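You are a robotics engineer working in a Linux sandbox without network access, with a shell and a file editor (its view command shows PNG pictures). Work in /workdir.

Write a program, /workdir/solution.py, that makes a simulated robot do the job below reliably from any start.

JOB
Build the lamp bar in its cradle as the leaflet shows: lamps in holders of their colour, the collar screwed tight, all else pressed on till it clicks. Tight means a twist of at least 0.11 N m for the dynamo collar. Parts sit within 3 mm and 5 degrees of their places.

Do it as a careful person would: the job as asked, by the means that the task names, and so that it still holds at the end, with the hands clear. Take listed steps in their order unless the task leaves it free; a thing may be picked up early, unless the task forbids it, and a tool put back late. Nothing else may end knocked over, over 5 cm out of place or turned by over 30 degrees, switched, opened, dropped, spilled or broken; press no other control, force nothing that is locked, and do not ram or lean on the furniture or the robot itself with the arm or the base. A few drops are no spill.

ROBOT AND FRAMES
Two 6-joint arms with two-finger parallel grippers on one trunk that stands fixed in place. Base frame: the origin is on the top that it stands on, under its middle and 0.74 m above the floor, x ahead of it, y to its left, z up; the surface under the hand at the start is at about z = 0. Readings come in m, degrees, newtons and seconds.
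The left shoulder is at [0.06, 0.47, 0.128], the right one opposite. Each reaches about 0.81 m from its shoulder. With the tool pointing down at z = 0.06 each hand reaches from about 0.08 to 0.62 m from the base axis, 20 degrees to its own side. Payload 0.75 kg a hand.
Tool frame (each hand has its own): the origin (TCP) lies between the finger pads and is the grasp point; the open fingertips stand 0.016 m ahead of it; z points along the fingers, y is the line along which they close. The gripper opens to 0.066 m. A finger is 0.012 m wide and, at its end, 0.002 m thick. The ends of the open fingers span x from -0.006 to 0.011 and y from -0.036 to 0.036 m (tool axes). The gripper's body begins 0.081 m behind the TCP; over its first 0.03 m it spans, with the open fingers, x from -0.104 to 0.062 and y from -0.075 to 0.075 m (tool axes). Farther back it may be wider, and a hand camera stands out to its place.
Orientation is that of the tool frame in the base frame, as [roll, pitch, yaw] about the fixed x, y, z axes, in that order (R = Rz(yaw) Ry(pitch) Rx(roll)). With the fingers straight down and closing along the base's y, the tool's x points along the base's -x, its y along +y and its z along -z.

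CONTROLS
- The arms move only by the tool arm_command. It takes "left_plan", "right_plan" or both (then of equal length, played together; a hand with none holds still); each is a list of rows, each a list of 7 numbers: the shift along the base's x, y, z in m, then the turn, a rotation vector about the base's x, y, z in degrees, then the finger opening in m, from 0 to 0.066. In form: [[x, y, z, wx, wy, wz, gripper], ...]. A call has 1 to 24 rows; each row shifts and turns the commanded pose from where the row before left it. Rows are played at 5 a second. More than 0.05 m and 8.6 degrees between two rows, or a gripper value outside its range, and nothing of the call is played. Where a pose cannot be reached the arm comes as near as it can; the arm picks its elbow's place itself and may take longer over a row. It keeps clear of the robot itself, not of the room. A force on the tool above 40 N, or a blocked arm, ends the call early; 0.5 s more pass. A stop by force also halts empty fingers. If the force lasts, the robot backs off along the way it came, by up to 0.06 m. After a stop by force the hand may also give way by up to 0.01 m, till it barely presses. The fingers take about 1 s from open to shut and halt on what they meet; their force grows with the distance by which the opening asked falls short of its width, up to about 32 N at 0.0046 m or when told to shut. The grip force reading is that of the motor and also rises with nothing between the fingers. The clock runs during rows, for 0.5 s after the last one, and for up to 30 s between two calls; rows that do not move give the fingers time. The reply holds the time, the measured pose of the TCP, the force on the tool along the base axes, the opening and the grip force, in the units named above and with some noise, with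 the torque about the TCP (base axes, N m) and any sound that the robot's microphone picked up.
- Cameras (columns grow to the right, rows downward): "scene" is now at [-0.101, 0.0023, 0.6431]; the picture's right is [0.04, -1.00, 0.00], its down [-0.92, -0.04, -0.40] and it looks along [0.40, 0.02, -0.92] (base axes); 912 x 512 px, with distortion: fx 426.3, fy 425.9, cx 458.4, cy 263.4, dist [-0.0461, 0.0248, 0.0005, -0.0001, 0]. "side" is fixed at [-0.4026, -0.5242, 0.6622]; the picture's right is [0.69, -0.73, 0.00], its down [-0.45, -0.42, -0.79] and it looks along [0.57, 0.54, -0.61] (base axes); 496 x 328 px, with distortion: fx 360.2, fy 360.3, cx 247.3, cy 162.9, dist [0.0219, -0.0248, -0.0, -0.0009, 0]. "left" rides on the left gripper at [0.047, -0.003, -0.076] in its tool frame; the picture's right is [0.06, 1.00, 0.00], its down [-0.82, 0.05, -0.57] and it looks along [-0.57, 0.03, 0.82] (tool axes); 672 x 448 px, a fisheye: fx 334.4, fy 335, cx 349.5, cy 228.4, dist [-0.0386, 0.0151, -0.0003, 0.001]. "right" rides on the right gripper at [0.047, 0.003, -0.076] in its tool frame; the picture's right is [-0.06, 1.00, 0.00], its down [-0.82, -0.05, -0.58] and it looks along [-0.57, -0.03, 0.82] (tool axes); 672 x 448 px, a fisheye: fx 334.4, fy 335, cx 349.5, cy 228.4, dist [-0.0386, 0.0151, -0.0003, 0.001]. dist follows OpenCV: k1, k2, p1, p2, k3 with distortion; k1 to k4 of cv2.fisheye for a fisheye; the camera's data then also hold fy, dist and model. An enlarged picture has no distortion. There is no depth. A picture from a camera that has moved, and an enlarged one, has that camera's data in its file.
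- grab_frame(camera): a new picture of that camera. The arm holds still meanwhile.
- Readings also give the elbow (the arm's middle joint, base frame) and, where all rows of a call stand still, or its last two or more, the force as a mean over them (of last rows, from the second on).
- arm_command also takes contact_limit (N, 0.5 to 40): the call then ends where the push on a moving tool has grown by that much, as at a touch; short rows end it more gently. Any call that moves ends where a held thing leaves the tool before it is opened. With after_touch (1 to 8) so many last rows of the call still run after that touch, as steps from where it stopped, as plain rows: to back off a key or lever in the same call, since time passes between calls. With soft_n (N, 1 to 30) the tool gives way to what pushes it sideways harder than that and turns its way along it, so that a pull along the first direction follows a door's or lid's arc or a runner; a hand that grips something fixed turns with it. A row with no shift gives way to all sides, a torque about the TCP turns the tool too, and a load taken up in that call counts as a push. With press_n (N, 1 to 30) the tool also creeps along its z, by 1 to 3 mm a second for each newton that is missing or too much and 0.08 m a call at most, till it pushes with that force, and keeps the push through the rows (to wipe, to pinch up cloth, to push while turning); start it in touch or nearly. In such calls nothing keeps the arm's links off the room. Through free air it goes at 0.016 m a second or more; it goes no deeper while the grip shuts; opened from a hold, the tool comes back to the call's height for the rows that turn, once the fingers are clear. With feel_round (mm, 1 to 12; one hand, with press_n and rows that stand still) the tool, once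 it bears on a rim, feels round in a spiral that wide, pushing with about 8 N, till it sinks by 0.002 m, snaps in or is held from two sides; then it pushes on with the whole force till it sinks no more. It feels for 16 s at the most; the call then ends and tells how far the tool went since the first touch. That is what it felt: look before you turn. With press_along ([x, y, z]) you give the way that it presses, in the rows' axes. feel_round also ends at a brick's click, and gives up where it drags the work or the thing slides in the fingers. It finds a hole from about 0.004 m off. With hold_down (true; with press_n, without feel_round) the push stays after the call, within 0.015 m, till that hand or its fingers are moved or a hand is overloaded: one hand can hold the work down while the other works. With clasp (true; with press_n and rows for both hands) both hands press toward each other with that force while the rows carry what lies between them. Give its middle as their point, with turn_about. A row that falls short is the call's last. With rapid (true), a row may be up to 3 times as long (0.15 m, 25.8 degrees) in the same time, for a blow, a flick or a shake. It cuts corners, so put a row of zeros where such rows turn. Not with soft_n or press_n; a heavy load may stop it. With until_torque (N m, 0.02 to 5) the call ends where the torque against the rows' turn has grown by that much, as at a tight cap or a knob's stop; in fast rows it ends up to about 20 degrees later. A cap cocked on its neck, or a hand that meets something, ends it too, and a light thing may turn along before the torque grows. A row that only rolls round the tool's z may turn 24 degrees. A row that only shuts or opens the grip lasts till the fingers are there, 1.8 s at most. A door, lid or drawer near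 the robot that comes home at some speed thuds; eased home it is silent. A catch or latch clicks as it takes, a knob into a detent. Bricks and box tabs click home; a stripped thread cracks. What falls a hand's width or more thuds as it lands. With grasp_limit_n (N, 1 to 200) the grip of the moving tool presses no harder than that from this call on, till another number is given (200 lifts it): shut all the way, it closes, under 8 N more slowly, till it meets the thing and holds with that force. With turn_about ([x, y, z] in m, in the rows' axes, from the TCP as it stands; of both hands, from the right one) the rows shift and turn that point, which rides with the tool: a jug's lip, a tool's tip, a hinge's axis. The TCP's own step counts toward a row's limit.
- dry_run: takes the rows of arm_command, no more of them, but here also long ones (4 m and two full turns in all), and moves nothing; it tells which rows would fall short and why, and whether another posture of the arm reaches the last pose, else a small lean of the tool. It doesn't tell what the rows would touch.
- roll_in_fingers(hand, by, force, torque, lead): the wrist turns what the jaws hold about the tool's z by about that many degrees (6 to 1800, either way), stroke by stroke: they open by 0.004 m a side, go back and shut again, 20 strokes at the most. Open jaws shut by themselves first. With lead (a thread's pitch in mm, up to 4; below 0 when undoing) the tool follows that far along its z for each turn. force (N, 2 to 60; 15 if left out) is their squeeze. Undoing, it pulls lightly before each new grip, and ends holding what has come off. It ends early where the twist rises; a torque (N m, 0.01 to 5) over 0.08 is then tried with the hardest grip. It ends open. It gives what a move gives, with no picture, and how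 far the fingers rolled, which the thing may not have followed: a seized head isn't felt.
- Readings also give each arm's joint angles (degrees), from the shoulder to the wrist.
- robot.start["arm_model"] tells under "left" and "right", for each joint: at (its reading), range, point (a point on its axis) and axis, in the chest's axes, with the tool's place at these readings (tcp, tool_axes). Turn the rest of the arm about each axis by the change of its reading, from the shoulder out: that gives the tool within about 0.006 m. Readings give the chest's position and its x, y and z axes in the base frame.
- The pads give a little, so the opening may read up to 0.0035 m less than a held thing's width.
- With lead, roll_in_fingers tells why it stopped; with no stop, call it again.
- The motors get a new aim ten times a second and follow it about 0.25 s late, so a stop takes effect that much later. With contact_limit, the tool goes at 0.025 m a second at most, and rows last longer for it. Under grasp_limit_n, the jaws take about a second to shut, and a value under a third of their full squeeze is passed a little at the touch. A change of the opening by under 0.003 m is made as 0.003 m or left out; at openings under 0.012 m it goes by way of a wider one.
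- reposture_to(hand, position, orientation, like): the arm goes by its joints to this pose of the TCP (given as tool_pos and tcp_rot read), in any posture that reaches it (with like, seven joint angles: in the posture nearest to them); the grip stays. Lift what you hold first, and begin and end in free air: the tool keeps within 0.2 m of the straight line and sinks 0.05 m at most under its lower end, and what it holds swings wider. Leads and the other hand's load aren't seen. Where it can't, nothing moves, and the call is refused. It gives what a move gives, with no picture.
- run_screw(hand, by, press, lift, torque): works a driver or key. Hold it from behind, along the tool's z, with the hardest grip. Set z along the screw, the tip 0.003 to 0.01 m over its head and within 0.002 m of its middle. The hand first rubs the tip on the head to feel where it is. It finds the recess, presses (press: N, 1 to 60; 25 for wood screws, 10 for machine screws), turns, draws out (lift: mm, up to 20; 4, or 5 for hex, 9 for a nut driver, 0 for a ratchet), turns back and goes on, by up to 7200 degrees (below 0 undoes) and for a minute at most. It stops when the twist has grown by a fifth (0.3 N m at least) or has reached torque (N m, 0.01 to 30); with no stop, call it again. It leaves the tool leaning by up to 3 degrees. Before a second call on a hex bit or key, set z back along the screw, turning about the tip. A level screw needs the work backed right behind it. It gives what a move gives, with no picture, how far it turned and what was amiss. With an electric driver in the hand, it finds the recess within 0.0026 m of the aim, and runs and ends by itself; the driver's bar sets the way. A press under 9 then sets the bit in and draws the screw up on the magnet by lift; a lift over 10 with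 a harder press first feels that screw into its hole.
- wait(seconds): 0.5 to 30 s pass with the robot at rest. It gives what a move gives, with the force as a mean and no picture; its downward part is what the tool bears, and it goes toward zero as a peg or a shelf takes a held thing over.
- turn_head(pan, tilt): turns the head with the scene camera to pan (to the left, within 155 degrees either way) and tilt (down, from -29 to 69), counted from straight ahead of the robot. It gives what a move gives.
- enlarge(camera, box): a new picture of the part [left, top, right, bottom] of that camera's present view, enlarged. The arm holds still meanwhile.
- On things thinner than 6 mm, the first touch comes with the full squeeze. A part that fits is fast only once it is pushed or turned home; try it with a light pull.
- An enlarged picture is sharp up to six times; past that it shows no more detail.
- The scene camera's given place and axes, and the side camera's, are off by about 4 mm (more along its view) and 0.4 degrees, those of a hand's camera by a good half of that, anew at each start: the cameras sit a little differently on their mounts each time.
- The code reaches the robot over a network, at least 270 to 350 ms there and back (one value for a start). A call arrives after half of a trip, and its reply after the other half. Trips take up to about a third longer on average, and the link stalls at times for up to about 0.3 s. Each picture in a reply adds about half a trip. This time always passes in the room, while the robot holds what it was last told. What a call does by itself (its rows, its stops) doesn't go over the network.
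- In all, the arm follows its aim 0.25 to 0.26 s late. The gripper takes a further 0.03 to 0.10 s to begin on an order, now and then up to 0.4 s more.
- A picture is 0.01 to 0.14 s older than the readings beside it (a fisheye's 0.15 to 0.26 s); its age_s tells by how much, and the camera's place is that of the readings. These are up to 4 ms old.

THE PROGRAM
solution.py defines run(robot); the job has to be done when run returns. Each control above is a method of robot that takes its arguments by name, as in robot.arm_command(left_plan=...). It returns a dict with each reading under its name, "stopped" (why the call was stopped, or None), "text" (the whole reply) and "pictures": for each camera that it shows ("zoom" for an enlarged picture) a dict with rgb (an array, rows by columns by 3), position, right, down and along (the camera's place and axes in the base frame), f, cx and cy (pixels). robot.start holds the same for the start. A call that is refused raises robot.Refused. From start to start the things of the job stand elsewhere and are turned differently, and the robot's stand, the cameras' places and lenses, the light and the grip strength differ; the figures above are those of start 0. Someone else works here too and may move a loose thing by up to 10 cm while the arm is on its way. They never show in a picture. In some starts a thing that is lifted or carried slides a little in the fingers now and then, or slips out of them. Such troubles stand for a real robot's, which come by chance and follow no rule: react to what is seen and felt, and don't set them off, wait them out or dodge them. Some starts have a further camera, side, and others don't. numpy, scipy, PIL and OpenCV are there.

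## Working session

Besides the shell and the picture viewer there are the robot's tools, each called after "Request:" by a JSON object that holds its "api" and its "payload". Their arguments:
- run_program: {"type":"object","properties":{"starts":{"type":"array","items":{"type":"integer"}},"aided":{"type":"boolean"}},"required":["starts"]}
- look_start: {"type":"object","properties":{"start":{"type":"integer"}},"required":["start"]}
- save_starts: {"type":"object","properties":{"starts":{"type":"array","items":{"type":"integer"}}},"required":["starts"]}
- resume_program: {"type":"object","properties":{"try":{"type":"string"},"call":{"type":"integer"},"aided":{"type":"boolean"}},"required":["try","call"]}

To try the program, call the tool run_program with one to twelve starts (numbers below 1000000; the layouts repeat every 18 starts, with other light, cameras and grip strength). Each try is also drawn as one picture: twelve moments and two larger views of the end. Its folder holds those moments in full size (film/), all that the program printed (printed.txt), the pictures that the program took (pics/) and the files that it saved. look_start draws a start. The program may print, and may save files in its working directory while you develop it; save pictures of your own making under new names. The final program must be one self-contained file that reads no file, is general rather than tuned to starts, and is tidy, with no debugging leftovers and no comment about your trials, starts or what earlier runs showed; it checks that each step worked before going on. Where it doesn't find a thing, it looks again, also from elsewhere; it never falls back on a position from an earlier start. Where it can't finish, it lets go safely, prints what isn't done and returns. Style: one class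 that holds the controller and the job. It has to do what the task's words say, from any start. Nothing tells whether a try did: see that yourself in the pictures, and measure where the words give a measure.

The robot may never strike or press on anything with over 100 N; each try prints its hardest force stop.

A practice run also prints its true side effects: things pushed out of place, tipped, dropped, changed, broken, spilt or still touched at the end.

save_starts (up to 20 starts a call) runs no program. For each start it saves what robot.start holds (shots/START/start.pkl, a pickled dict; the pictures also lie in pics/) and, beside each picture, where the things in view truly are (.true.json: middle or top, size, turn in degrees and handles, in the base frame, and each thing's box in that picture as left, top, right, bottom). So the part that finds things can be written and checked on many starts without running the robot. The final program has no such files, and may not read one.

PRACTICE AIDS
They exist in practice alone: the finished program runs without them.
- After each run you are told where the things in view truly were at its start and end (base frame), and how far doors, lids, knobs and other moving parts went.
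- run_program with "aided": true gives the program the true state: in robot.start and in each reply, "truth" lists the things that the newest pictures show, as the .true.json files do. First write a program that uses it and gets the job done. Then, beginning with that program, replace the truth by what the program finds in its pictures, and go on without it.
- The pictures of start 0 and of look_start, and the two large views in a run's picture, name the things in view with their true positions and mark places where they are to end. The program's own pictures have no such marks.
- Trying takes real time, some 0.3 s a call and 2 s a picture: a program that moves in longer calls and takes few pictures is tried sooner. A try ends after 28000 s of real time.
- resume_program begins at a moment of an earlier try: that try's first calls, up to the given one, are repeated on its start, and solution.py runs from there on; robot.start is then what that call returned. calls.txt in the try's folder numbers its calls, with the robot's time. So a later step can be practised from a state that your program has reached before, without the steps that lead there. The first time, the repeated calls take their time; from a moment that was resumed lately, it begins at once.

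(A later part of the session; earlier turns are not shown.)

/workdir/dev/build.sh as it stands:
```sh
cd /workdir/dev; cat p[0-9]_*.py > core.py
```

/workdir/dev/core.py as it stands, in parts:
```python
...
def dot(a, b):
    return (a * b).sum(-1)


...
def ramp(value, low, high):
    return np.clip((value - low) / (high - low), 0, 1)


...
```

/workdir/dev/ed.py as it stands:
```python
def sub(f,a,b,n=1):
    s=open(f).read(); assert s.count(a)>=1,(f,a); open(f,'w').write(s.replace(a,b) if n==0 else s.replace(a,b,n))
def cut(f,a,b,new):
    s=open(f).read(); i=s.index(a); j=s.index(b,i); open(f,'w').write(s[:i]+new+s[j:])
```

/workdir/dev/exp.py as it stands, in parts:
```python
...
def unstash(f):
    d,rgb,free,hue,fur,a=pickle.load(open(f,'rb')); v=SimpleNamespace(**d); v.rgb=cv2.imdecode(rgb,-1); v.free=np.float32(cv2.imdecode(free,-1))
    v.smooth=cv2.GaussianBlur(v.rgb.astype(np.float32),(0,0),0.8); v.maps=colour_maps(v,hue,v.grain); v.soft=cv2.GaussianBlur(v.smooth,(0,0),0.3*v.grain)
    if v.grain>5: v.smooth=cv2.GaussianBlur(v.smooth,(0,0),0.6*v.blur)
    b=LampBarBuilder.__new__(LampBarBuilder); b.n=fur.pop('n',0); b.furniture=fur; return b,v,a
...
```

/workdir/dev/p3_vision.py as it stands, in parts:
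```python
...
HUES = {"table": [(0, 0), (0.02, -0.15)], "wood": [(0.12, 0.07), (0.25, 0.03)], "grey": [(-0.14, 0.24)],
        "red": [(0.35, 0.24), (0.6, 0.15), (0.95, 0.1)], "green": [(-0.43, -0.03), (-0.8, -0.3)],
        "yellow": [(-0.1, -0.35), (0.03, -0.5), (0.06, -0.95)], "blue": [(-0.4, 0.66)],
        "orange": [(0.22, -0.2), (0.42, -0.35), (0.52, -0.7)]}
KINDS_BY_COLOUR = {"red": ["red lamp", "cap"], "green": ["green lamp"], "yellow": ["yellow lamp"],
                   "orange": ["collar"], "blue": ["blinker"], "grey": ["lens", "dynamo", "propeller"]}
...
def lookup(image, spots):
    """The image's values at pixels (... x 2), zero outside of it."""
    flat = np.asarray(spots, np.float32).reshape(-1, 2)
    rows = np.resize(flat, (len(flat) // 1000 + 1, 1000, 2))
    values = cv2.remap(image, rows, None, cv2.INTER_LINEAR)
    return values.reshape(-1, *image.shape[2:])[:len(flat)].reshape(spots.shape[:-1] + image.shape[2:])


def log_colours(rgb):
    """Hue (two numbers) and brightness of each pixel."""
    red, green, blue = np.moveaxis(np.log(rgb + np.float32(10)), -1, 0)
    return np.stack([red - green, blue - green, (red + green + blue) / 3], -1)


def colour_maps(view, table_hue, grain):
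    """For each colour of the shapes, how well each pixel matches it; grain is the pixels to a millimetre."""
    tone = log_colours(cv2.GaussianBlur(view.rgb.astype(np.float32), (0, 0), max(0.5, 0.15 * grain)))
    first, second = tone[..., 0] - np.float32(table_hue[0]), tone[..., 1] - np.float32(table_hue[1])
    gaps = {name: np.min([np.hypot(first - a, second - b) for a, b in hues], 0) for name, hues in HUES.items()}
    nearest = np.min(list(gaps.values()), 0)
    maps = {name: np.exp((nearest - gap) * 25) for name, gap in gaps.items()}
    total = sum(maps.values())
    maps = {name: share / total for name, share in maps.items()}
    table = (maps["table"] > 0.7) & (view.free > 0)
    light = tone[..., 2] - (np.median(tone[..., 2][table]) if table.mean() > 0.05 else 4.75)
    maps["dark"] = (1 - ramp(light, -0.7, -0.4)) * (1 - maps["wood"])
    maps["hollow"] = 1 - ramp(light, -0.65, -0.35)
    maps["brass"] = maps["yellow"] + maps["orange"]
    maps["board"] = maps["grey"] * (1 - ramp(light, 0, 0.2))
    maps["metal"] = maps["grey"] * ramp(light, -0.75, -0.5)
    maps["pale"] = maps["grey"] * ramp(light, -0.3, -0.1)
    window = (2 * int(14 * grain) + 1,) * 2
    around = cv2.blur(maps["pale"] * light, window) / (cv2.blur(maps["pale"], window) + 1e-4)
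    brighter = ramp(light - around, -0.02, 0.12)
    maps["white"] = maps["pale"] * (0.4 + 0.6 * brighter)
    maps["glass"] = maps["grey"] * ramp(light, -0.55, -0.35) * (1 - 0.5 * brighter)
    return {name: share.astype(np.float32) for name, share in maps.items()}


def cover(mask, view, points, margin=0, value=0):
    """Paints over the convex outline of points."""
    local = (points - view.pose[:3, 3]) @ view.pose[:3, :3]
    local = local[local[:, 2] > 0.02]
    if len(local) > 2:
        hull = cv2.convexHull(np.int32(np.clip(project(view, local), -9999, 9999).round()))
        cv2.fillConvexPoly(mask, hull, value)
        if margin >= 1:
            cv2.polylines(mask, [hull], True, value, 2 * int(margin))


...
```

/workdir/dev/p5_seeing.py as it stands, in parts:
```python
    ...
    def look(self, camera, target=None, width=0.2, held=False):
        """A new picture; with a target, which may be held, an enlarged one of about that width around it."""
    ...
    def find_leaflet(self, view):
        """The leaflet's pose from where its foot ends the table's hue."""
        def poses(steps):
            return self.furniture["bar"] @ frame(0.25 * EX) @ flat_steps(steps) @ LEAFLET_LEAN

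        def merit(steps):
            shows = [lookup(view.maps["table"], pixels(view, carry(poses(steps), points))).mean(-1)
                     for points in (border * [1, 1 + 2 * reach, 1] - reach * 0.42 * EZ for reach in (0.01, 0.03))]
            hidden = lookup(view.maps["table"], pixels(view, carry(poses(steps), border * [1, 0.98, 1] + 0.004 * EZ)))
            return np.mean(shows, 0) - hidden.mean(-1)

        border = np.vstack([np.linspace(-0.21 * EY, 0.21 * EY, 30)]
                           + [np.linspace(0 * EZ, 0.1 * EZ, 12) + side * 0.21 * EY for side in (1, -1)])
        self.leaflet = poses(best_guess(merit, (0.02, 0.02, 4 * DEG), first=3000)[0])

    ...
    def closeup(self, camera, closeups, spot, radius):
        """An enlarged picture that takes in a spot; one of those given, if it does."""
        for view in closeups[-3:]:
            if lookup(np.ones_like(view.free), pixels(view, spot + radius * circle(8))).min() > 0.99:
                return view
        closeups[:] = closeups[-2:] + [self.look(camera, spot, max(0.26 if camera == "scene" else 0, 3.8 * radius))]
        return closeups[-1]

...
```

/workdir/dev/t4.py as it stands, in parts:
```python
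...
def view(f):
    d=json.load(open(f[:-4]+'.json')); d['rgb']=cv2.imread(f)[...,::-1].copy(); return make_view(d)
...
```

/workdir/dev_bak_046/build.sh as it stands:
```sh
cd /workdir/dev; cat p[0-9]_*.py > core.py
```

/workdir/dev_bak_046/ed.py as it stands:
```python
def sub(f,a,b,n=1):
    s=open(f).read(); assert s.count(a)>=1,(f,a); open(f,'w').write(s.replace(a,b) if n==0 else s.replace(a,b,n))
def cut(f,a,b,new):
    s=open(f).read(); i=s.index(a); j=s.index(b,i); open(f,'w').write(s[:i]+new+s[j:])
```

Request:
{"api": "run_program", "payload": {"starts": [110,111,112,113,114,115,116,117,118,119,120,121], "aided": false}}

```text
start 110: the program did not end by itself; ended at 27 s after 19 calls; force stops 0; side effects: none; picture: runs/047_start110/film.png
truly, at the start (base frame, m): dynamo middle [0.294, -0.192, 0.012], turned -38.0 degrees; dynamo collar middle [0.471, -0.228, 0.021], turned 57.0 degrees; blinker block middle [0.312, -0.261, 0.007], turned 104.0 degrees; red lamp middle [0.488, 0.235, 0.007], turned -144.0 degrees; green lamp middle [0.227, 0.278, 0.007], turned -72.0 degrees; yellow lamp middle [0.475, 0.085, 0.007], turned -16.0 degrees; yellow lamp middle [0.204, 0.058, 0.007], turned -60.0 degrees; green lamp middle [0.451, 0.411, 0.007], turned -108.0 degrees; red lamp middle [0.374, 0.362, 0.007], turned 76.0 degrees; lamp lens middle [0.217, 0.35, 0.012], turned 91.0 degrees; lamp lens middle [0.199, 0.185, 0.012], turned -53.0 degrees; lamp lens middle [0.409, 0.279, 0.018], turned 142.0 degrees; lamp lens middle [0.535, 0.299, 0.012], turned -110.0 degrees; lamp lens middle [0.328, 0.114, 0.012], turned 173.0 degrees; lamp lens middle [0.465, -0.009, 0.012], turned 73.0 degrees; propeller middle [0.296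, -0.342, 0.008], turned 17.0 degrees
truly, at the end (base frame, m): dynamo middle [0.294, -0.192, 0.012], turned -38.0 degrees; dynamo collar middle [0.471, -0.228, 0.021], turned 57.0 degrees; blinker block middle [0.312, -0.261, 0.007], turned 104.0 degrees; red lamp middle [0.488, 0.235, 0.007], turned -144.0 degrees; green lamp middle [0.227, 0.278, 0.007], turned -72.0 degrees; yellow lamp middle [0.475, 0.085, 0.007], turned -16.0 degrees; yellow lamp middle [0.204, 0.058, 0.007], turned -60.0 degrees; green lamp middle [0.451, 0.411, 0.007], turned -108.0 degrees; red lamp middle [0.374, 0.362, 0.007], turned 76.0 degrees; lamp lens middle [0.217, 0.35, 0.012], turned 91.0 degrees; lamp lens middle [0.199, 0.185, 0.012], turned -53.0 degrees; lamp lens middle [0.409, 0.279, 0.018], turned 142.0 degrees; lamp lens middle [0.535, 0.299, 0.012], turned -110.0 degrees; lamp lens middle [0.328, 0.114, 0.012], turned 173.0 degrees; lamp lens middle [0.465, -0.009, 0.012], turned 73.0 degrees; propeller middle [0.296, -0.342, 0.008], turned 17.0 degrees

start 111: the program ran to its end; ended at 1546 s after 660 calls; force stops 0; side effects: none; picture: runs/047_start111/film.png
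truly, at the start (base frame, m): dynamo middle [0.166, -0.176, 0.012], turned -5.0 degrees; dynamo collar middle [0.354, -0.111, 0.027], turned 144.0 degrees; blinker block middle [0.442, -0.216, 0.007], turned 25.0 degrees; red lamp middle [0.419, 0.297, 0.013], turned -65.0 degrees; green lamp middle [0.475, 0.362, 0.007], turned -104.0 degrees; yellow lamp middle [0.199, -0.034, 0.007], turned 27.0 degrees; yellow lamp middle [0.207, 0.292, 0.007], turned 162.0 degrees; green lamp middle [0.479, 0.166, 0.007], turned -76.0 degrees; red lamp middle [0.271, 0.319, 0.007], turned -121.0 degrees; lamp lens middle [0.331, 0.147, 0.012], turned -18.0 degrees; lamp lens middle [0.223, 0.387, 0.012], turned 14.0 degrees; lamp lens middle [0.332, 0.293, 0.012], turned -180.0 degrees; lamp lens middle [0.506, 0.275, 0.012], turned 21.0 degrees; lamp lens middle [0.396, 0.043, 0.013], turned -83.0 degrees; lamp lens middle [0.47, 0.0, 0.012], turned 41.0 degrees; propeller middle [0.227, -0.314, 0.008], turned -87.0 degrees
truly, at the end (base frame, m): dynamo middle [0.27, 0.036, 0.06], turned -89.0 degrees; dynamo collar middle [0.27, 0.036, 0.045], turned 155.0 degrees; blinker block middle [0.27, -0.014, 0.031], turned 90.0 degrees; red lamp middle [0.271, -0.129, 0.034], turned -90.0 degrees; green lamp middle [0.27, 0.161, 0.034], turned 121.0 degrees; yellow lamp middle [0.271, -0.049, 0.034], turned -86.0 degrees; yellow lamp middle [0.27, 0.121, 0.034], turned 104.0 degrees; green lamp middle [0.271, -0.089, 0.034], turned -120.0 degrees; red lamp middle [0.269, 0.201, 0.034], turned 87.0 degrees; lamp lens middle [0.269, 0.201, 0.039], turned 106.0 degrees; lamp lens middle [0.27, 0.161, 0.039], turned 105.0 degrees; lamp lens middle [0.27, 0.121, 0.039], turned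 103.0 degrees; lamp lens middle [0.271, -0.089, 0.039], turned -103.0 degrees; lamp lens middle [0.271, -0.129, 0.039], turned 150.0 degrees; lamp lens middle [0.271, -0.049, 0.039], turned -105.0 degrees; propeller middle [0.254, 0.038, 0.076], turned -90.0 degrees
The lamp bar is built.

start 112: the program ran to its end; ended at 1652 s after 739 calls; force stops 0; side effects: none; picture: runs/047_start112/film.png
truly, at the start (base frame, m): dynamo middle [0.228, -0.049, 0.012], turned -159.0 degrees; dynamo collar middle [0.341, -0.136, 0.021], turned -62.0 degrees; blinker block middle [0.222, -0.381, 0.007], turned 121.0 degrees; red lamp middle [0.358, -0.068, 0.007], turned 15.0 degrees; green lamp middle [0.4, 0.321, 0.007], turned -59.0 degrees; yellow lamp middle [0.235, 0.138, 0.007], turned -47.0 degrees; yellow lamp middle [0.369, 0.184, 0.007], turned -131.0 degrees; green lamp middle [0.138, 0.282, 0.007], turned -79.0 degrees; red lamp middle [0.383, 0.114, 0.007], turned -5.0 degrees; lamp lens middle [0.348, 0.244, 0.018], turned 12.0 degrees; lamp lens middle [0.074, 0.161, 0.012], turned 118.0 degrees; lamp lens middle [0.431, 0.376, 0.012], turned 150.0 degrees; lamp lens middle [0.307, 0.057, 0.015], turned -137.0 degrees; lamp lens middle [0.224, 0.189, 0.012], turned 75.0 degrees; lamp lens middle [0.353, -0.228, 0.012], turned -174.0 degrees; propeller middle [0.225, -0.344, 0.008], turned -83.0 degrees
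truly, at the end (base frame, m): dynamo middle [0.17, 0.037, 0.06], turned 90.0 degrees; dynamo collar middle [0.17, 0.036, 0.045], turned -43.0 degrees; blinker block middle [0.17, -0.014, 0.031], turned -90.0 degrees; red lamp middle [0.171, -0.128, 0.034], turned -92.0 degrees; green lamp middle [0.17, -0.089, 0.034], turned 30.0 degrees; yellow lamp middle [0.17, 0.121, 0.034], turned -31.0 degrees; yellow lamp middle [0.17, -0.048, 0.034], turned 1.0 degrees; green lamp middle [0.17, 0.161, 0.034], turned 122.0 degrees; red lamp middle [0.17, 0.201, 0.034], turned 90.0 degrees; lamp lens middle [0.17, 0.161, 0.039], turned 105.0 degrees; lamp lens middle [0.17, 0.121, 0.039], turned 107.0 degrees; lamp lens middle [0.17, 0.201, 0.039], turned 136.0 degrees; lamp lens middle [0.17, -0.089, 0.039], turned -68.0 degrees; lamp lens middle [0.17, -0.129, 0.039], turned -128.0 degrees; lamp lens middle [0.17, -0.049, 0.039], turned -105.0 degrees; propeller middle [0.155, 0.039, 0.076], turned -90.0 degrees
The lamp bar is built.

start 113: the simulator could not run this start; take another

start 114: the simulator could not run this start; take another

start 115: the program ran to its end; ended at 1802 s after 720 calls; force stops 0; side effects: none; picture: runs/047_start115/film.png
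truly, at the start (base frame, m): dynamo middle [0.461, -0.148, 0.012], turned 136.0 degrees; dynamo collar middle [0.303, -0.226, 0.021], turned 2.0 degrees; blinker block middle [0.4, -0.218, 0.007], turned 53.0 degrees; red lamp middle [0.436, 0.295, 0.013], turned 137.0 degrees; green lamp middle [0.406, 0.238, 0.013], turned 152.0 degrees; yellow lamp middle [0.186, -0.213, 0.007], turned -14.0 degrees; yellow lamp middle [0.323, 0.121, 0.007], turned -41.0 degrees; green lamp middle [0.463, -0.003, 0.007], turned -152.0 degrees; red lamp middle [0.476, 0.184, 0.007], turned 109.0 degrees; lamp lens middle [0.321, 0.088, 0.012], turned -84.0 degrees; lamp lens middle [0.298, 0.327, 0.012], turned -17.0 degrees; lamp lens middle [0.321, 0.265, 0.012], turned 110.0 degrees; lamp lens middle [0.332, 0.393, 0.012], turned -114.0 degrees; lamp lens middle [0.507, 0.251, 0.013], turned 179.0 degrees; lamp lens middle [0.483, 0.364, 0.012], turned -162.0 degrees; propeller middle [0.221, -0.377, 0.008], turned 45.0 degrees
truly, at the end (base frame, m): dynamo middle [0.27, 0.036, 0.06], turned -89.0 degrees; dynamo collar middle [0.27, 0.036, 0.045], turned 32.0 degrees; blinker block middle [0.27, -0.014, 0.031], turned 90.0 degrees; red lamp middle [0.271, -0.128, 0.034], turned -31.0 degrees; green lamp middle [0.27, 0.161, 0.034], turned 121.0 degrees; yellow lamp middle [0.27, 0.121, 0.034], turned 135.0 degrees; yellow lamp middle [0.27, -0.049, 0.034], turned 32.0 degrees; green lamp middle [0.271, -0.089, 0.034], turned -107.0 degrees; red lamp middle [0.27, 0.201, 0.034], turned 89.0 degrees; lamp lens middle [0.271, -0.129, 0.039], turned -90.0 degrees; lamp lens middle [0.27, 0.161, 0.039], turned 105.0 degrees; lamp lens middle [0.27, 0.121, 0.039], turned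 105.0 degrees; lamp lens middle [0.27, 0.201, 0.039], turned 120.0 degrees; lamp lens middle [0.271, -0.089, 0.039], turned 173.0 degrees; lamp lens middle [0.27, -0.049, 0.039], turned -75.0 degrees; propeller middle [0.276, 0.022, 0.076], turned 31.0 degrees
The lamp bar is built.

start 116: the simulator could not run this start; take another

start 117: the simulator could not run this start; take another

start 118: the program ran to its end; ended at 1645 s after 722 calls; force stops 0; side effects: none; picture: runs/047_start118/film.png
truly, at the start (base frame, m): dynamo middle [0.396, -0.137, 0.012], turned -44.0 degrees; dynamo collar middle [0.42, -0.058, 0.021], turned -84.0 degrees; blinker block middle [0.411, -0.294, 0.007], turned 72.0 degrees; red lamp middle [0.425, 0.245, 0.007], turned 166.0 degrees; green lamp middle [0.268, 0.306, 0.007], turned -175.0 degrees; yellow lamp middle [0.433, 0.188, 0.007], turned 92.0 degrees; yellow lamp middle [0.262, 0.398, 0.007], turned -173.0 degrees; green lamp middle [0.495, 0.262, 0.007], turned 138.0 degrees; red lamp middle [0.351, 0.12, 0.013], turned 2.0 degrees; lamp lens middle [0.397, 0.306, 0.012], turned 107.0 degrees; lamp lens middle [0.434, 0.08, 0.012], turned -78.0 degrees; lamp lens middle [0.28, 0.03, 0.012], turned 132.0 degrees; lamp lens middle [0.373, 0.377, 0.012], turned 144.0 degrees; lamp lens middle [0.361, 0.029, 0.018], turned -108.0 degrees; lamp lens middle [0.211, 0.249, 0.012], turned 130.0 degrees; propeller middle [0.23, -0.417, 0.008], turned -155.0 degrees
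truly, at the end (base frame, m): dynamo middle [0.22, -0.013, 0.06], turned -90.0 degrees; dynamo collar middle [0.22, -0.013, 0.045], turned -47.0 degrees; blinker block middle [0.22, -0.063, 0.031], turned -91.0 degrees; red lamp middle [0.22, 0.151, 0.034], turned 105.0 degrees; green lamp middle [0.22, 0.112, 0.034], turned 121.0 degrees; yellow lamp middle [0.22, -0.098, 0.034], turned -132.0 degrees; yellow lamp middle [0.22, 0.071, 0.034], turned 89.0 degrees; green lamp middle [0.22, -0.138, 0.034], turned 160.0 degrees; red lamp middle [0.22, -0.178, 0.034], turned -136.0 degrees; lamp lens middle [0.22, 0.072, 0.039], turned 105.0 degrees; lamp lens middle [0.22, -0.138, 0.039], turned -122.0 degrees; lamp lens middle [0.22, -0.178, 0.039], turned -90.0 degrees; lamp lens middle [0.22, 0.112, 0.039], turned 90.0 degrees; lamp lens middle [0.22, -0.098, 0.039], turned -106.0 degrees; lamp lens middle [0.22, 0.152, 0.039], turned 16.0 degrees; propeller middle [0.23, -0.001, 0.076], turned 150.0 degrees
The lamp bar is built.

start 119: the simulator could not run this start; take another

start 120: the simulator could not run this start; take another

start 121: the simulator could not run this start; take another
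```

```bash
cd /workdir/runs; ls -d 047*; ls -la 047_start110 047_start110/pics | head -60; cat 047_start110/printed.txt; tail -8 047_start110/calls.txt | cut -c1-200; free -m; df -h /workdir /tmp; ps aux --sort=-rss | head -8 | cut -c1-200; dmesg 2>/dev/null | tail -5; cat /sys/fs/cgroup/memory.events /sys/fs/cgroup/memory.max /sys/fs/cgroup/memory.peak 2>/dev/null
```

```text
047_start110
047_start111
047_start112
047_start113
047_start114
047_start115
047_start116
047_start117
047_start118
047_start119
047_start120
047_start121
047_start110:
total 1320
drwxr-xr-x   4 agent agent    4096 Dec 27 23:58 .
drwxr-xr-x 111 agent agent    4096 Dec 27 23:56 ..
-rw-r--r--   1 agent agent     343 Jan  1  1970 calls.txt
drwxr-xr-x   2 agent agent    4096 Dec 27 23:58 film
-rw-r--r--   1 agent agent 1208615 Jan  1  1970 film.png
drwxr-xr-x   2 agent agent    4096 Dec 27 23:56 pics
-rw-r--r--   1 agent agent       0 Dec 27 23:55 printed.txt
-rw-r--r--   1 agent agent  115475 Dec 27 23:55 solution.py

047_start110/pics:
total 9440
drwxr-xr-x 2 agent agent   4096 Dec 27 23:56 .
drwxr-xr-x 4 agent agent   4096 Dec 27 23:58 ..
-rw-r--r-- 1 agent agent    273 Jan  1  1970 000_left.json
-rw-r--r-- 1 agent agent 454544 Jan  1  1970 000_left.png
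-rw-r--r-- 1 agent agent    276 Jan  1  1970 000_right.json
-rw-r--r-- 1 agent agent 354120 Jan  1  1970 000_right.png
-rw-r--r-- 1 agent agent    279 Jan  1  1970 000_scene.json
-rw-r--r-- 1 agent agent 587367 Jan  1  1970 000_scene.png
-rw-r--r-- 1 agent agent    272 Jan  1  1970 000_side.json
-rw-r--r-- 1 agent agent 260759 Jan  1  1970 000_side.png
-rw-r--r-- 1 agent agent    274 Jan  1  1970 005_scene.json
-rw-r--r-- 1 agent agent 573324 Jan  1  1970 005_scene.png
-rw-r--r-- 1 agent agent    196 Jan  1  1970 006_zoom.json
-rw-r--r-- 1 agent agent 496121 Jan  1  1970 006_zoom.png
-rw-r--r-- 1 agent agent    196 Jan  1  1970 007_zoom.json
-rw-r--r-- 1 agent agent 490976 Jan  1  1970 007_zoom.png
-rw-r--r-- 1 agent agent    196 Jan  1  1970 008_zoom.json
-rw-r--r-- 1 agent agent 484046 Jan  1  1970 008_zoom.png
-rw-r--r-- 1 agent agent    195 Jan  1  1970 009_zoom.json
-rw-r--r-- 1 agent agent 496992 Jan  1  1970 009_zoom.png
-rw-r--r-- 1 agent agent    274 Jan  1  1970 010_scene.json
-rw-r--r-- 1 agent agent 572751 Jan  1  1970 010_scene.png
-rw-r--r-- 1 agent agent    196 Jan  1  1970 011_zoom.json
-rw-r--r-- 1 agent agent 466809 Jan  1  1970 011_zoom.png
-rw-r--r-- 1 agent agent    197 Jan  1  1970 012_zoom.json
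-rw-r--r-- 1 agent agent 471383 Jan  1  1970 012_zoom.png
-rw-r--r-- 1 agent agent    196 Jan  1  1970 013_zoom.json
-rw-r--r-- 1 agent agent 484165 Jan  1  1970 013_zoom.png
-rw-r--r-- 1 agent agent    197 Jan  1  1970 014_zoom.json
-rw-r--r-- 1 agent agent 472233 Jan  1  1970 014_zoom.png
-rw-r--r-- 1 agent agent    197 Jan  1  1970 016_zoom.json
-rw-r--r-- 1 agent agent 477128 Jan  1  1970 016_zoom.png
-rw-r--r-- 1 agent agent    197 Jan  1  1970 017_zoom.json
-rw-r--r-- 1 agent agent 452442 Jan  1  1970 017_zoom.png
-rw-r--r-- 1 agent agent    197 Jan  1  1970 018_zoom.json
-rw-r--r-- 1 agent agent 476924 Jan  1  1970 018_zoom.png
-rw-r--r-- 1 agent agent    196 Jan  1  1970 019_zoom.json
-rw-r--r-- 1 agent agent 489024 Jan  1  1970 019_zoom.png
-rw-r--r-- 1 agent agent    196 Jan  1  1970 021_zoom.json
-rw-r--r-- 1 agent agent 485393 Jan  1  1970 021_zoom.png
-rw-r--r-- 1 agent agent    196 Jan  1  1970 022_zoom.json
-rw-r--r-- 1 agent agent 487538 Jan  1  1970 022_zoom.png
12 15.3 s enlarge
13 18.1 s enlarge
14 19.6 s enlarge
15 20.5 s enlarge
16 22.1 s enlarge
17 23.8 s enlarge
18 26.0 s enlarge
19 27.1 s enlarge
               total        used        free      shared  buff/cache   available
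Mem:            3984         360        3517          13         350        3623
Swap:              0           0           0
Filesystem      Size  Used Avail Use% Mounted on
/dev/vda        252G   19G   63G  24% /
/dev/vda        252G   19G   63G  24% /
USER       PID %CPU %MEM    VSZ   RSS TTY      STAT START   TIME COMMAND
root         1  0.5  0.3  67724 15004 ?        S<Ll Dec27   5:44 /process_api --firecracker-init --addr 0.0.0.0:2024 --max-ws-buffer-size 32768 --block-local-connections --log-vsock-port 5002 --contro
agent    12633  0.0  0.1   7112  4232 ?        R    00:50   0:00 ps aux --sort=-rss
agent    12635  0.0  0.0   7696  3400 ?        S    00:50   0:00 cut -c1-200
agent    12634  0.0  0.0   7696  3364 ?        S    00:50   0:00 head -8
agent    12621  0.0  0.0   6008  3240 ?        S    00:50   0:00 bash /dev/fd/3
agent      445  0.0  0.0   6008  3232 ?        Ss   Dec27   0:01 bash /dev/fd/3
```

```bash
cd /workdir/runs; ls 047_start111/film | tr '\n' ' '; python - <<'E'
import cv2,glob,numpy as np
for s in (111,):
    for f in sorted(glob.glob(f'/workdir/runs/047_start{s}/film/*'))[-3:]: print(f,cv2.imread(f).shape)
print(cv2.imread('/workdir/runs/047_start111/film.png').shape)
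E
ls 047_start111/pics | tail -12 | tr '\n' ' '
```

```text
00_0s.png 01_41s.png 02_88s.png 03_114s.png 04_176s.png 05_247s.png 06_500s.png 07_687s.png 08_950s.png 09_1128s.png 10_1334s.png 11_1546s.png /workdir/runs/047_start111/film/09_1128s.png (400, 640, 3)
/workdir/runs/047_start111/film/10_1334s.png (400, 640, 3)
/workdir/runs/047_start111/film/11_1546s.png (400, 640, 3)
(1000, 1280, 3)
689_zoom.json 689_zoom.png 696_zoom.json 696_zoom.png 697_zoom.json 697_zoom.png 698_right.json 698_right.png 711_zoom.json 711_zoom.png 712_zoom.json 712_zoom.png 
```

```bash
cd /workdir/dev; export OMP_NUM_THREADS=1; grep -n "maps\|\.soft\|self.wide\[" p[0-9]_*.py | grep -v "^p3_vision.py:[4-6][0-9]:"; grep -n "def ramp" -A3 p1_geo.py; grep -n "lru_cache" -A2 p1_geo.py
```

```text
p3_vision.py:101:        colour = view.maps[solid.colour]
p3_vision.py:138:        ahead, behind = lookup(view.soft, spots + step), lookup(view.soft, spots - step)
p3_vision.py:293:    brass = cv2.GaussianBlur(view.maps["brass"] * near, (0, 0), 0.3 * view.grain)
p4_control.py:44:        self.mount = {hand: inverse(self.read_pose(hand)) @ self.wide[hand].read for hand in SIDE}
p5_seeing.py:12:        wide = self.wide[camera]
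p5_seeing.py:22:            self.wide[camera] = view
p5_seeing.py:37:        view.maps = colour_maps(view, self.table_hue[camera], view.grain)
p5_seeing.py:38:        view.soft = cv2.GaussianBlur(view.smooth, (0, 0), 0.3 * view.grain)
p5_seeing.py:84:        plan = {name: cv2.blur(lookup(view.maps[name] * view.free, spots), (5, 5))
p5_seeing.py:100:        wood = view.maps["wood"] * view.free
p5_seeing.py:119:            shows = [lookup(view.maps["table"], pixels(view, carry(poses(steps), points))).mean(-1)
p5_seeing.py:121:            hidden = lookup(view.maps["table"], pixels(view, carry(poses(steps), border * [1, 0.98, 1] + 0.004 * EZ)))
p5_seeing.py:133:            error = moved(self.wide["scene"].pose, numbers[:6]) @ inverse(self.wide["scene"].pose)
p5_seeing.py:142:        error = moved(self.wide["scene"].pose, numbers[:6]) @ inverse(self.wide["scene"].pose)
p5_seeing.py:144:        for view in views + [self.wide["scene"]]:
p5_seeing.py:290:        shown = {**view.maps, "grey": view.maps["grey"] * np.maximum(off_board, view.maps["white"] > 0.8)}
p6_plan.py:110:        spots, eye = carry(seat, PARTS[kind].spots[0][::8, :3]), self.wide["scene"].pose[:3, 3]
p7_job.py:94:        held, eye = self.held, self.wide["scene"].pose[:3, 3]
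93:def ramp(value, low, high):
94-    return np.clip((value - low) / (high - low), 0, 1)
95-
96-
12:from functools import lru_cache
13-from itertools import product
14-from types import SimpleNamespace
--
224:@lru_cache
225-def hand_points(opening):
226-    """Points all over the gripper, closer together at the fingertips."""
```

View /workdir/runs/047_start111/film.png

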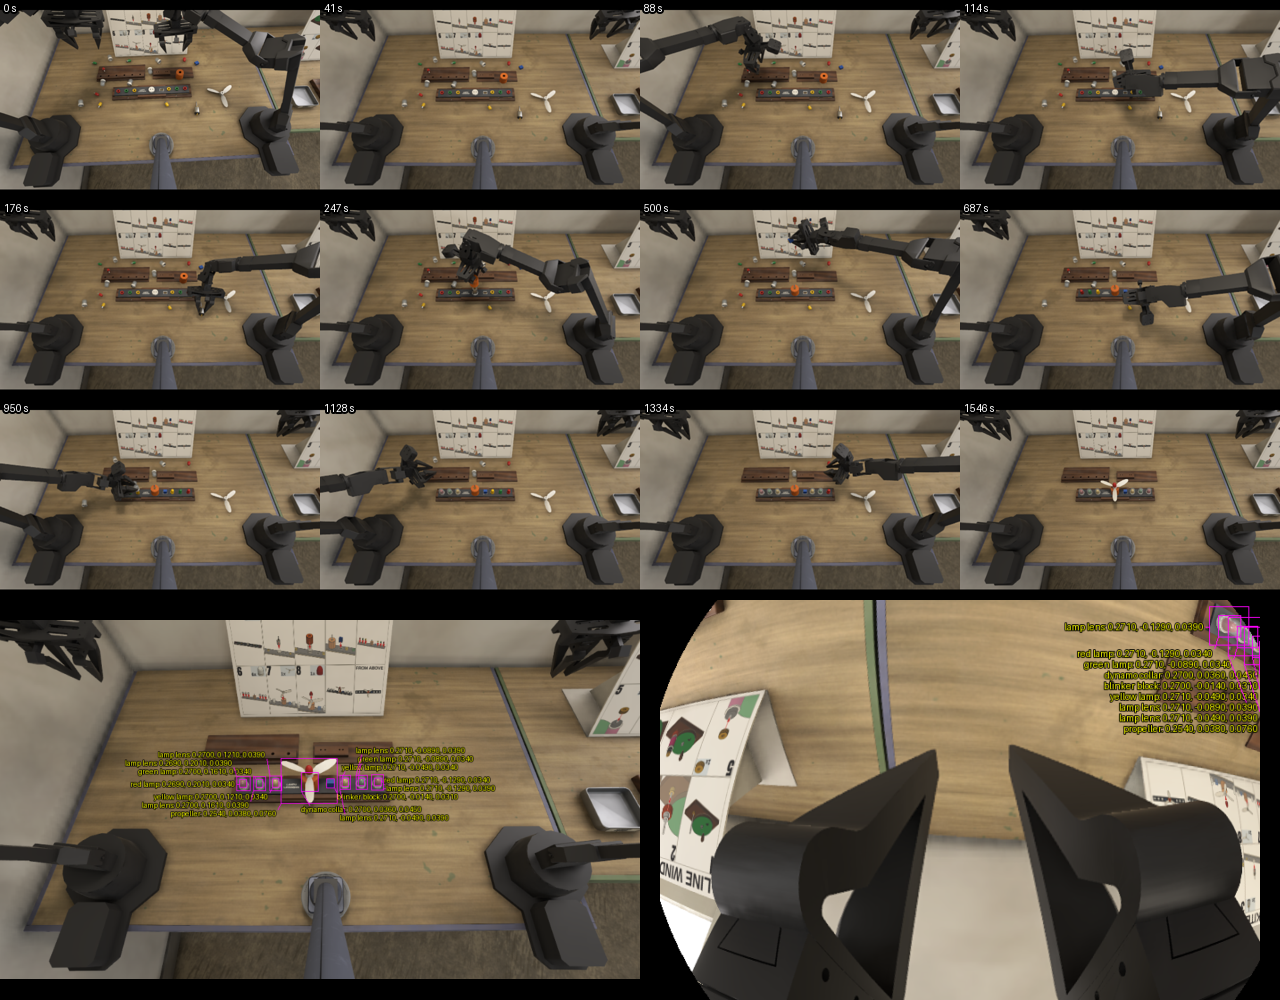

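```bash
cd /workdir/dev; export OMP_NUM_THREADS=1
python - <<'E'
import sys; sys.path.insert(0,'/workdir/dev')
from ed import *
cut('p3_vision.py','def colour_maps(','def cover(','''def hue_shares(tone, table_hue):
    """For each named hue, the share that it has in each pixel."""
    first, second = tone[..., 0] - np.float32(table_hue[0]), tone[..., 1] - np.float32(table_hue[1])
    shares = np.empty((len(HUES), *first.shape), np.float32)
    for share, hues in zip(shares, HUES.values()):
        share[:] = np.exp(-25 * np.min([np.hypot(first - a, second - b) for a, b in hues], 0)) + 1e-36
    shares /= shares.sum(0)
    return dict(zip(HUES, shares))


def colour_maps(view, table_hue):
    """For each colour of the shapes, how well each pixel matches it (up to 255)."""
    def packed(share):
        return cv2.convertScaleAbs(share, alpha=255)

    tone = log_colours(cv2.GaussianBlur(view.rgb.astype(np.float32), (0, 0), max(0.5, 0.15 * view.grain)))
    hues = hue_shares(tone, table_hue)
    maps, table = {name: packed(share) for name, share in hues.items()}, (hues["table"] > 0.7) & (view.free > 0)
    light = tone[..., 2] - (np.median(tone[..., 2][table]) if table.mean() > 0.05 else 4.75)
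    grey, pale = hues["grey"], hues["grey"] * ramp(light, -0.3, -0.1)
    window = (2 * int(14 * view.grain) + 1,) * 2
    brighter = ramp(light - cv2.blur(pale * light, window) / (cv2.blur(pale, window) + 1e-4), -0.02, 0.12)
    maps["dark"] = packed((1 - ramp(light, -0.7, -0.4)) * (1 - hues["wood"]))
    maps["hollow"] = packed(1 - ramp(light, -0.65, -0.35))
    maps["brass"] = packed(hues["yellow"] + hues["orange"])
    maps["board"] = packed(grey * (1 - ramp(light, 0, 0.2)))
    maps["metal"] = packed(grey * ramp(light, -0.75, -0.5))
    maps["pale"] = packed(pale)
    maps["white"] = packed(pale * (0.4 + 0.6 * brighter))
    maps["glass"] = packed(grey * ramp(light, -0.55, -0.35) * (1 - 0.5 * brighter))
    return maps


def colour_map(view, colour):
    """How well each pixel matches a colour (up to 1)."""
    return view.maps[colour] / np.float32(255)


''')
sub('p3_vision.py','''    values = cv2.remap(image, rows, None, cv2.INTER_LINEAR)
''','''    values = np.float32(cv2.remap(image, rows, None, cv2.INTER_LINEAR))
''')
sub('p3_vision.py','''        colour = view.maps[solid.colour]
        match = dot(inside, lookup(colour, inner)) / (inside.sum(-1) + 0.1 * front.sum(-1) + 1e-6) * 1.1
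        spill = dot(beside, lookup(colour, outer)) / (beside.sum(-1) + 1)
''','''        within, without = (lookup(view.maps[solid.colour], places) / 255 for places in (inner, outer))
        match = dot(inside, within) / (inside.sum(-1) + 0.1 * front.sum(-1) + 1e-6) * 1.1
        spill = dot(beside, without) / (beside.sum(-1) + 1)
''')
sub('p3_vision.py','view.maps["brass"] * near','colour_map(view, "brass") * near')
sub('p5_seeing.py','lookup(view.maps[name] * view.free, spots)','lookup(colour_map(view, name) * view.free, spots)')
sub('p5_seeing.py','view.maps["wood"] * view.free','colour_map(view, "wood") * view.free')
sub('p5_seeing.py','lookup(view.maps["table"], ','lookup(table, ',0)
sub('p5_seeing.py','''        border = np.vstack([np.linspace(-0.21''','''        table = colour_map(view, "table")
        border = np.vstack([np.linspace(-0.21''')
sub('p5_seeing.py','''        shown = {**view.maps, "grey": view.maps["grey"] * np.maximum(off_board, view.maps["white"] > 0.8)}
        return {colour: np.uint8(shown[colour] * open_ > 0.5) for colour in KINDS_BY_COLOUR}
''','''        masks = {colour: np.uint8(colour_map(view, colour) * open_ > 0.5) for colour in KINDS_BY_COLOUR}
        masks["grey"] &= (off_board > 0) | (colour_map(view, "white") > 0.8)
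        return masks
''')
sub('p5_seeing.py','''        view.maps = colour_maps(view, self.table_hue[camera], view.grain)
        view.soft = cv2.GaussianBlur(view.smooth, (0, 0), 0.3 * view.grain)
''','''        view.maps = colour_maps(view, self.table_hue[camera])
        view.soft = cv2.convertScaleAbs(cv2.GaussianBlur(view.smooth, (0, 0), 0.3 * view.grain))
''')
sub('p5_seeing.py','''            self.wide[camera] = view
''','''            self.wide[camera] = lens_of(view)
''')
sub('exp.py','v.maps=colour_maps(v,hue,v.grain)','v.maps=colour_maps(v,hue)')
E
grep -n "wide" p[0-9]_*.py
```

```text
p2_shapes.py:194:# Where along its axis each part may be pinched, and how wide it is there.
p4_control.py:43:        self.wide = {name: make_view(robot.start["pictures"][name]) for name in ("scene", *SIDE)}
p4_control.py:44:        self.mount = {hand: inverse(self.read_pose(hand)) @ self.wide[hand].read for hand in SIDE}
p5_seeing.py:11:        """The camera's wide view as it stands now, without a new picture."""
p5_seeing.py:12:        wide = self.wide[camera]
p5_seeing.py:14:            wide.read = self.read_pose(camera) @ self.mount[camera]
p5_seeing.py:15:        wide.pose = self.camera_error(camera) @ wide.read
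p5_seeing.py:16:        return wide
p5_seeing.py:22:            self.wide[camera] = lens_of(view)
p5_seeing.py:24:            wide = self.camera_now(camera)
p5_seeing.py:25:            size = np.array(wide.rgb.shape[1::-1])
p5_seeing.py:26:            share = np.clip(width / norm(target - wide.pose[:3, 3]) * wide.focal[0] / size[0], 1 / 6, 0.9)
p5_seeing.py:27:            corner = np.clip(pixels(wide, target) - share * size / 2, 0, size * (1 - share))
p5_seeing.py:134:            error = moved(self.wide["scene"].pose, numbers[:6]) @ inverse(self.wide["scene"].pose)
p5_seeing.py:143:        error = moved(self.wide["scene"].pose, numbers[:6]) @ inverse(self.wide["scene"].pose)
p5_seeing.py:145:        for view in views + [self.wide["scene"]]:
p6_plan.py:110:        spots, eye = carry(seat, PARTS[kind].spots[0][::8, :3]), self.wide["scene"].pose[:3, 3]
p7_job.py:94:        held, eye = self.held, self.wide["scene"].pose[:3, 3]
```

```bash
cd /workdir/dev; export OMP_NUM_THREADS=1; python - <<'E'
import sys; sys.path.insert(0,'/workdir/dev')
from ed import *
sub('p5_seeing.py','self.wide[camera] = lens_of(view)','self.wide[camera] = view')
sub('p5_seeing.py','''        closeups[:] = closeups[-2:] + [self.look(camera, spot, max(0.26 if camera == "scene" else 0, 3.8 * radius))]
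''','''        del closeups[:-2]
        closeups.append(self.look(camera, spot, max(0.26 if camera == "scene" else 0, 3.8 * radius)))
''')
sub('p5_seeing.py','for view in closeups[-3:]:','for view in closeups:')
E
sh build.sh; python mem.py 2 2>&1 | tail -12
```

```text
libs (89, 89)
core (103, 103)
fake (131, 131)
init rss (153, 153) traced now/peak [16, 19] 0
look rss (168, 196) traced now/peak [24, 53] 0
map rss (239, 340) traced now/peak [26, 181] 5
survey rss (285, 370) traced now/peak [26, 197] 30
level rss (274, 370) traced now/peak [26, 147] 2
choose dynamo rss (274, 370) traced now/peak [26, 33] 1
choose propeller rss (274, 370) traced now/peak [27, 49] 17
choose lens rss (274, 370) traced now/peak [27, 36] 1
route rss (274, 370) traced now/peak [26, 28] 0
```

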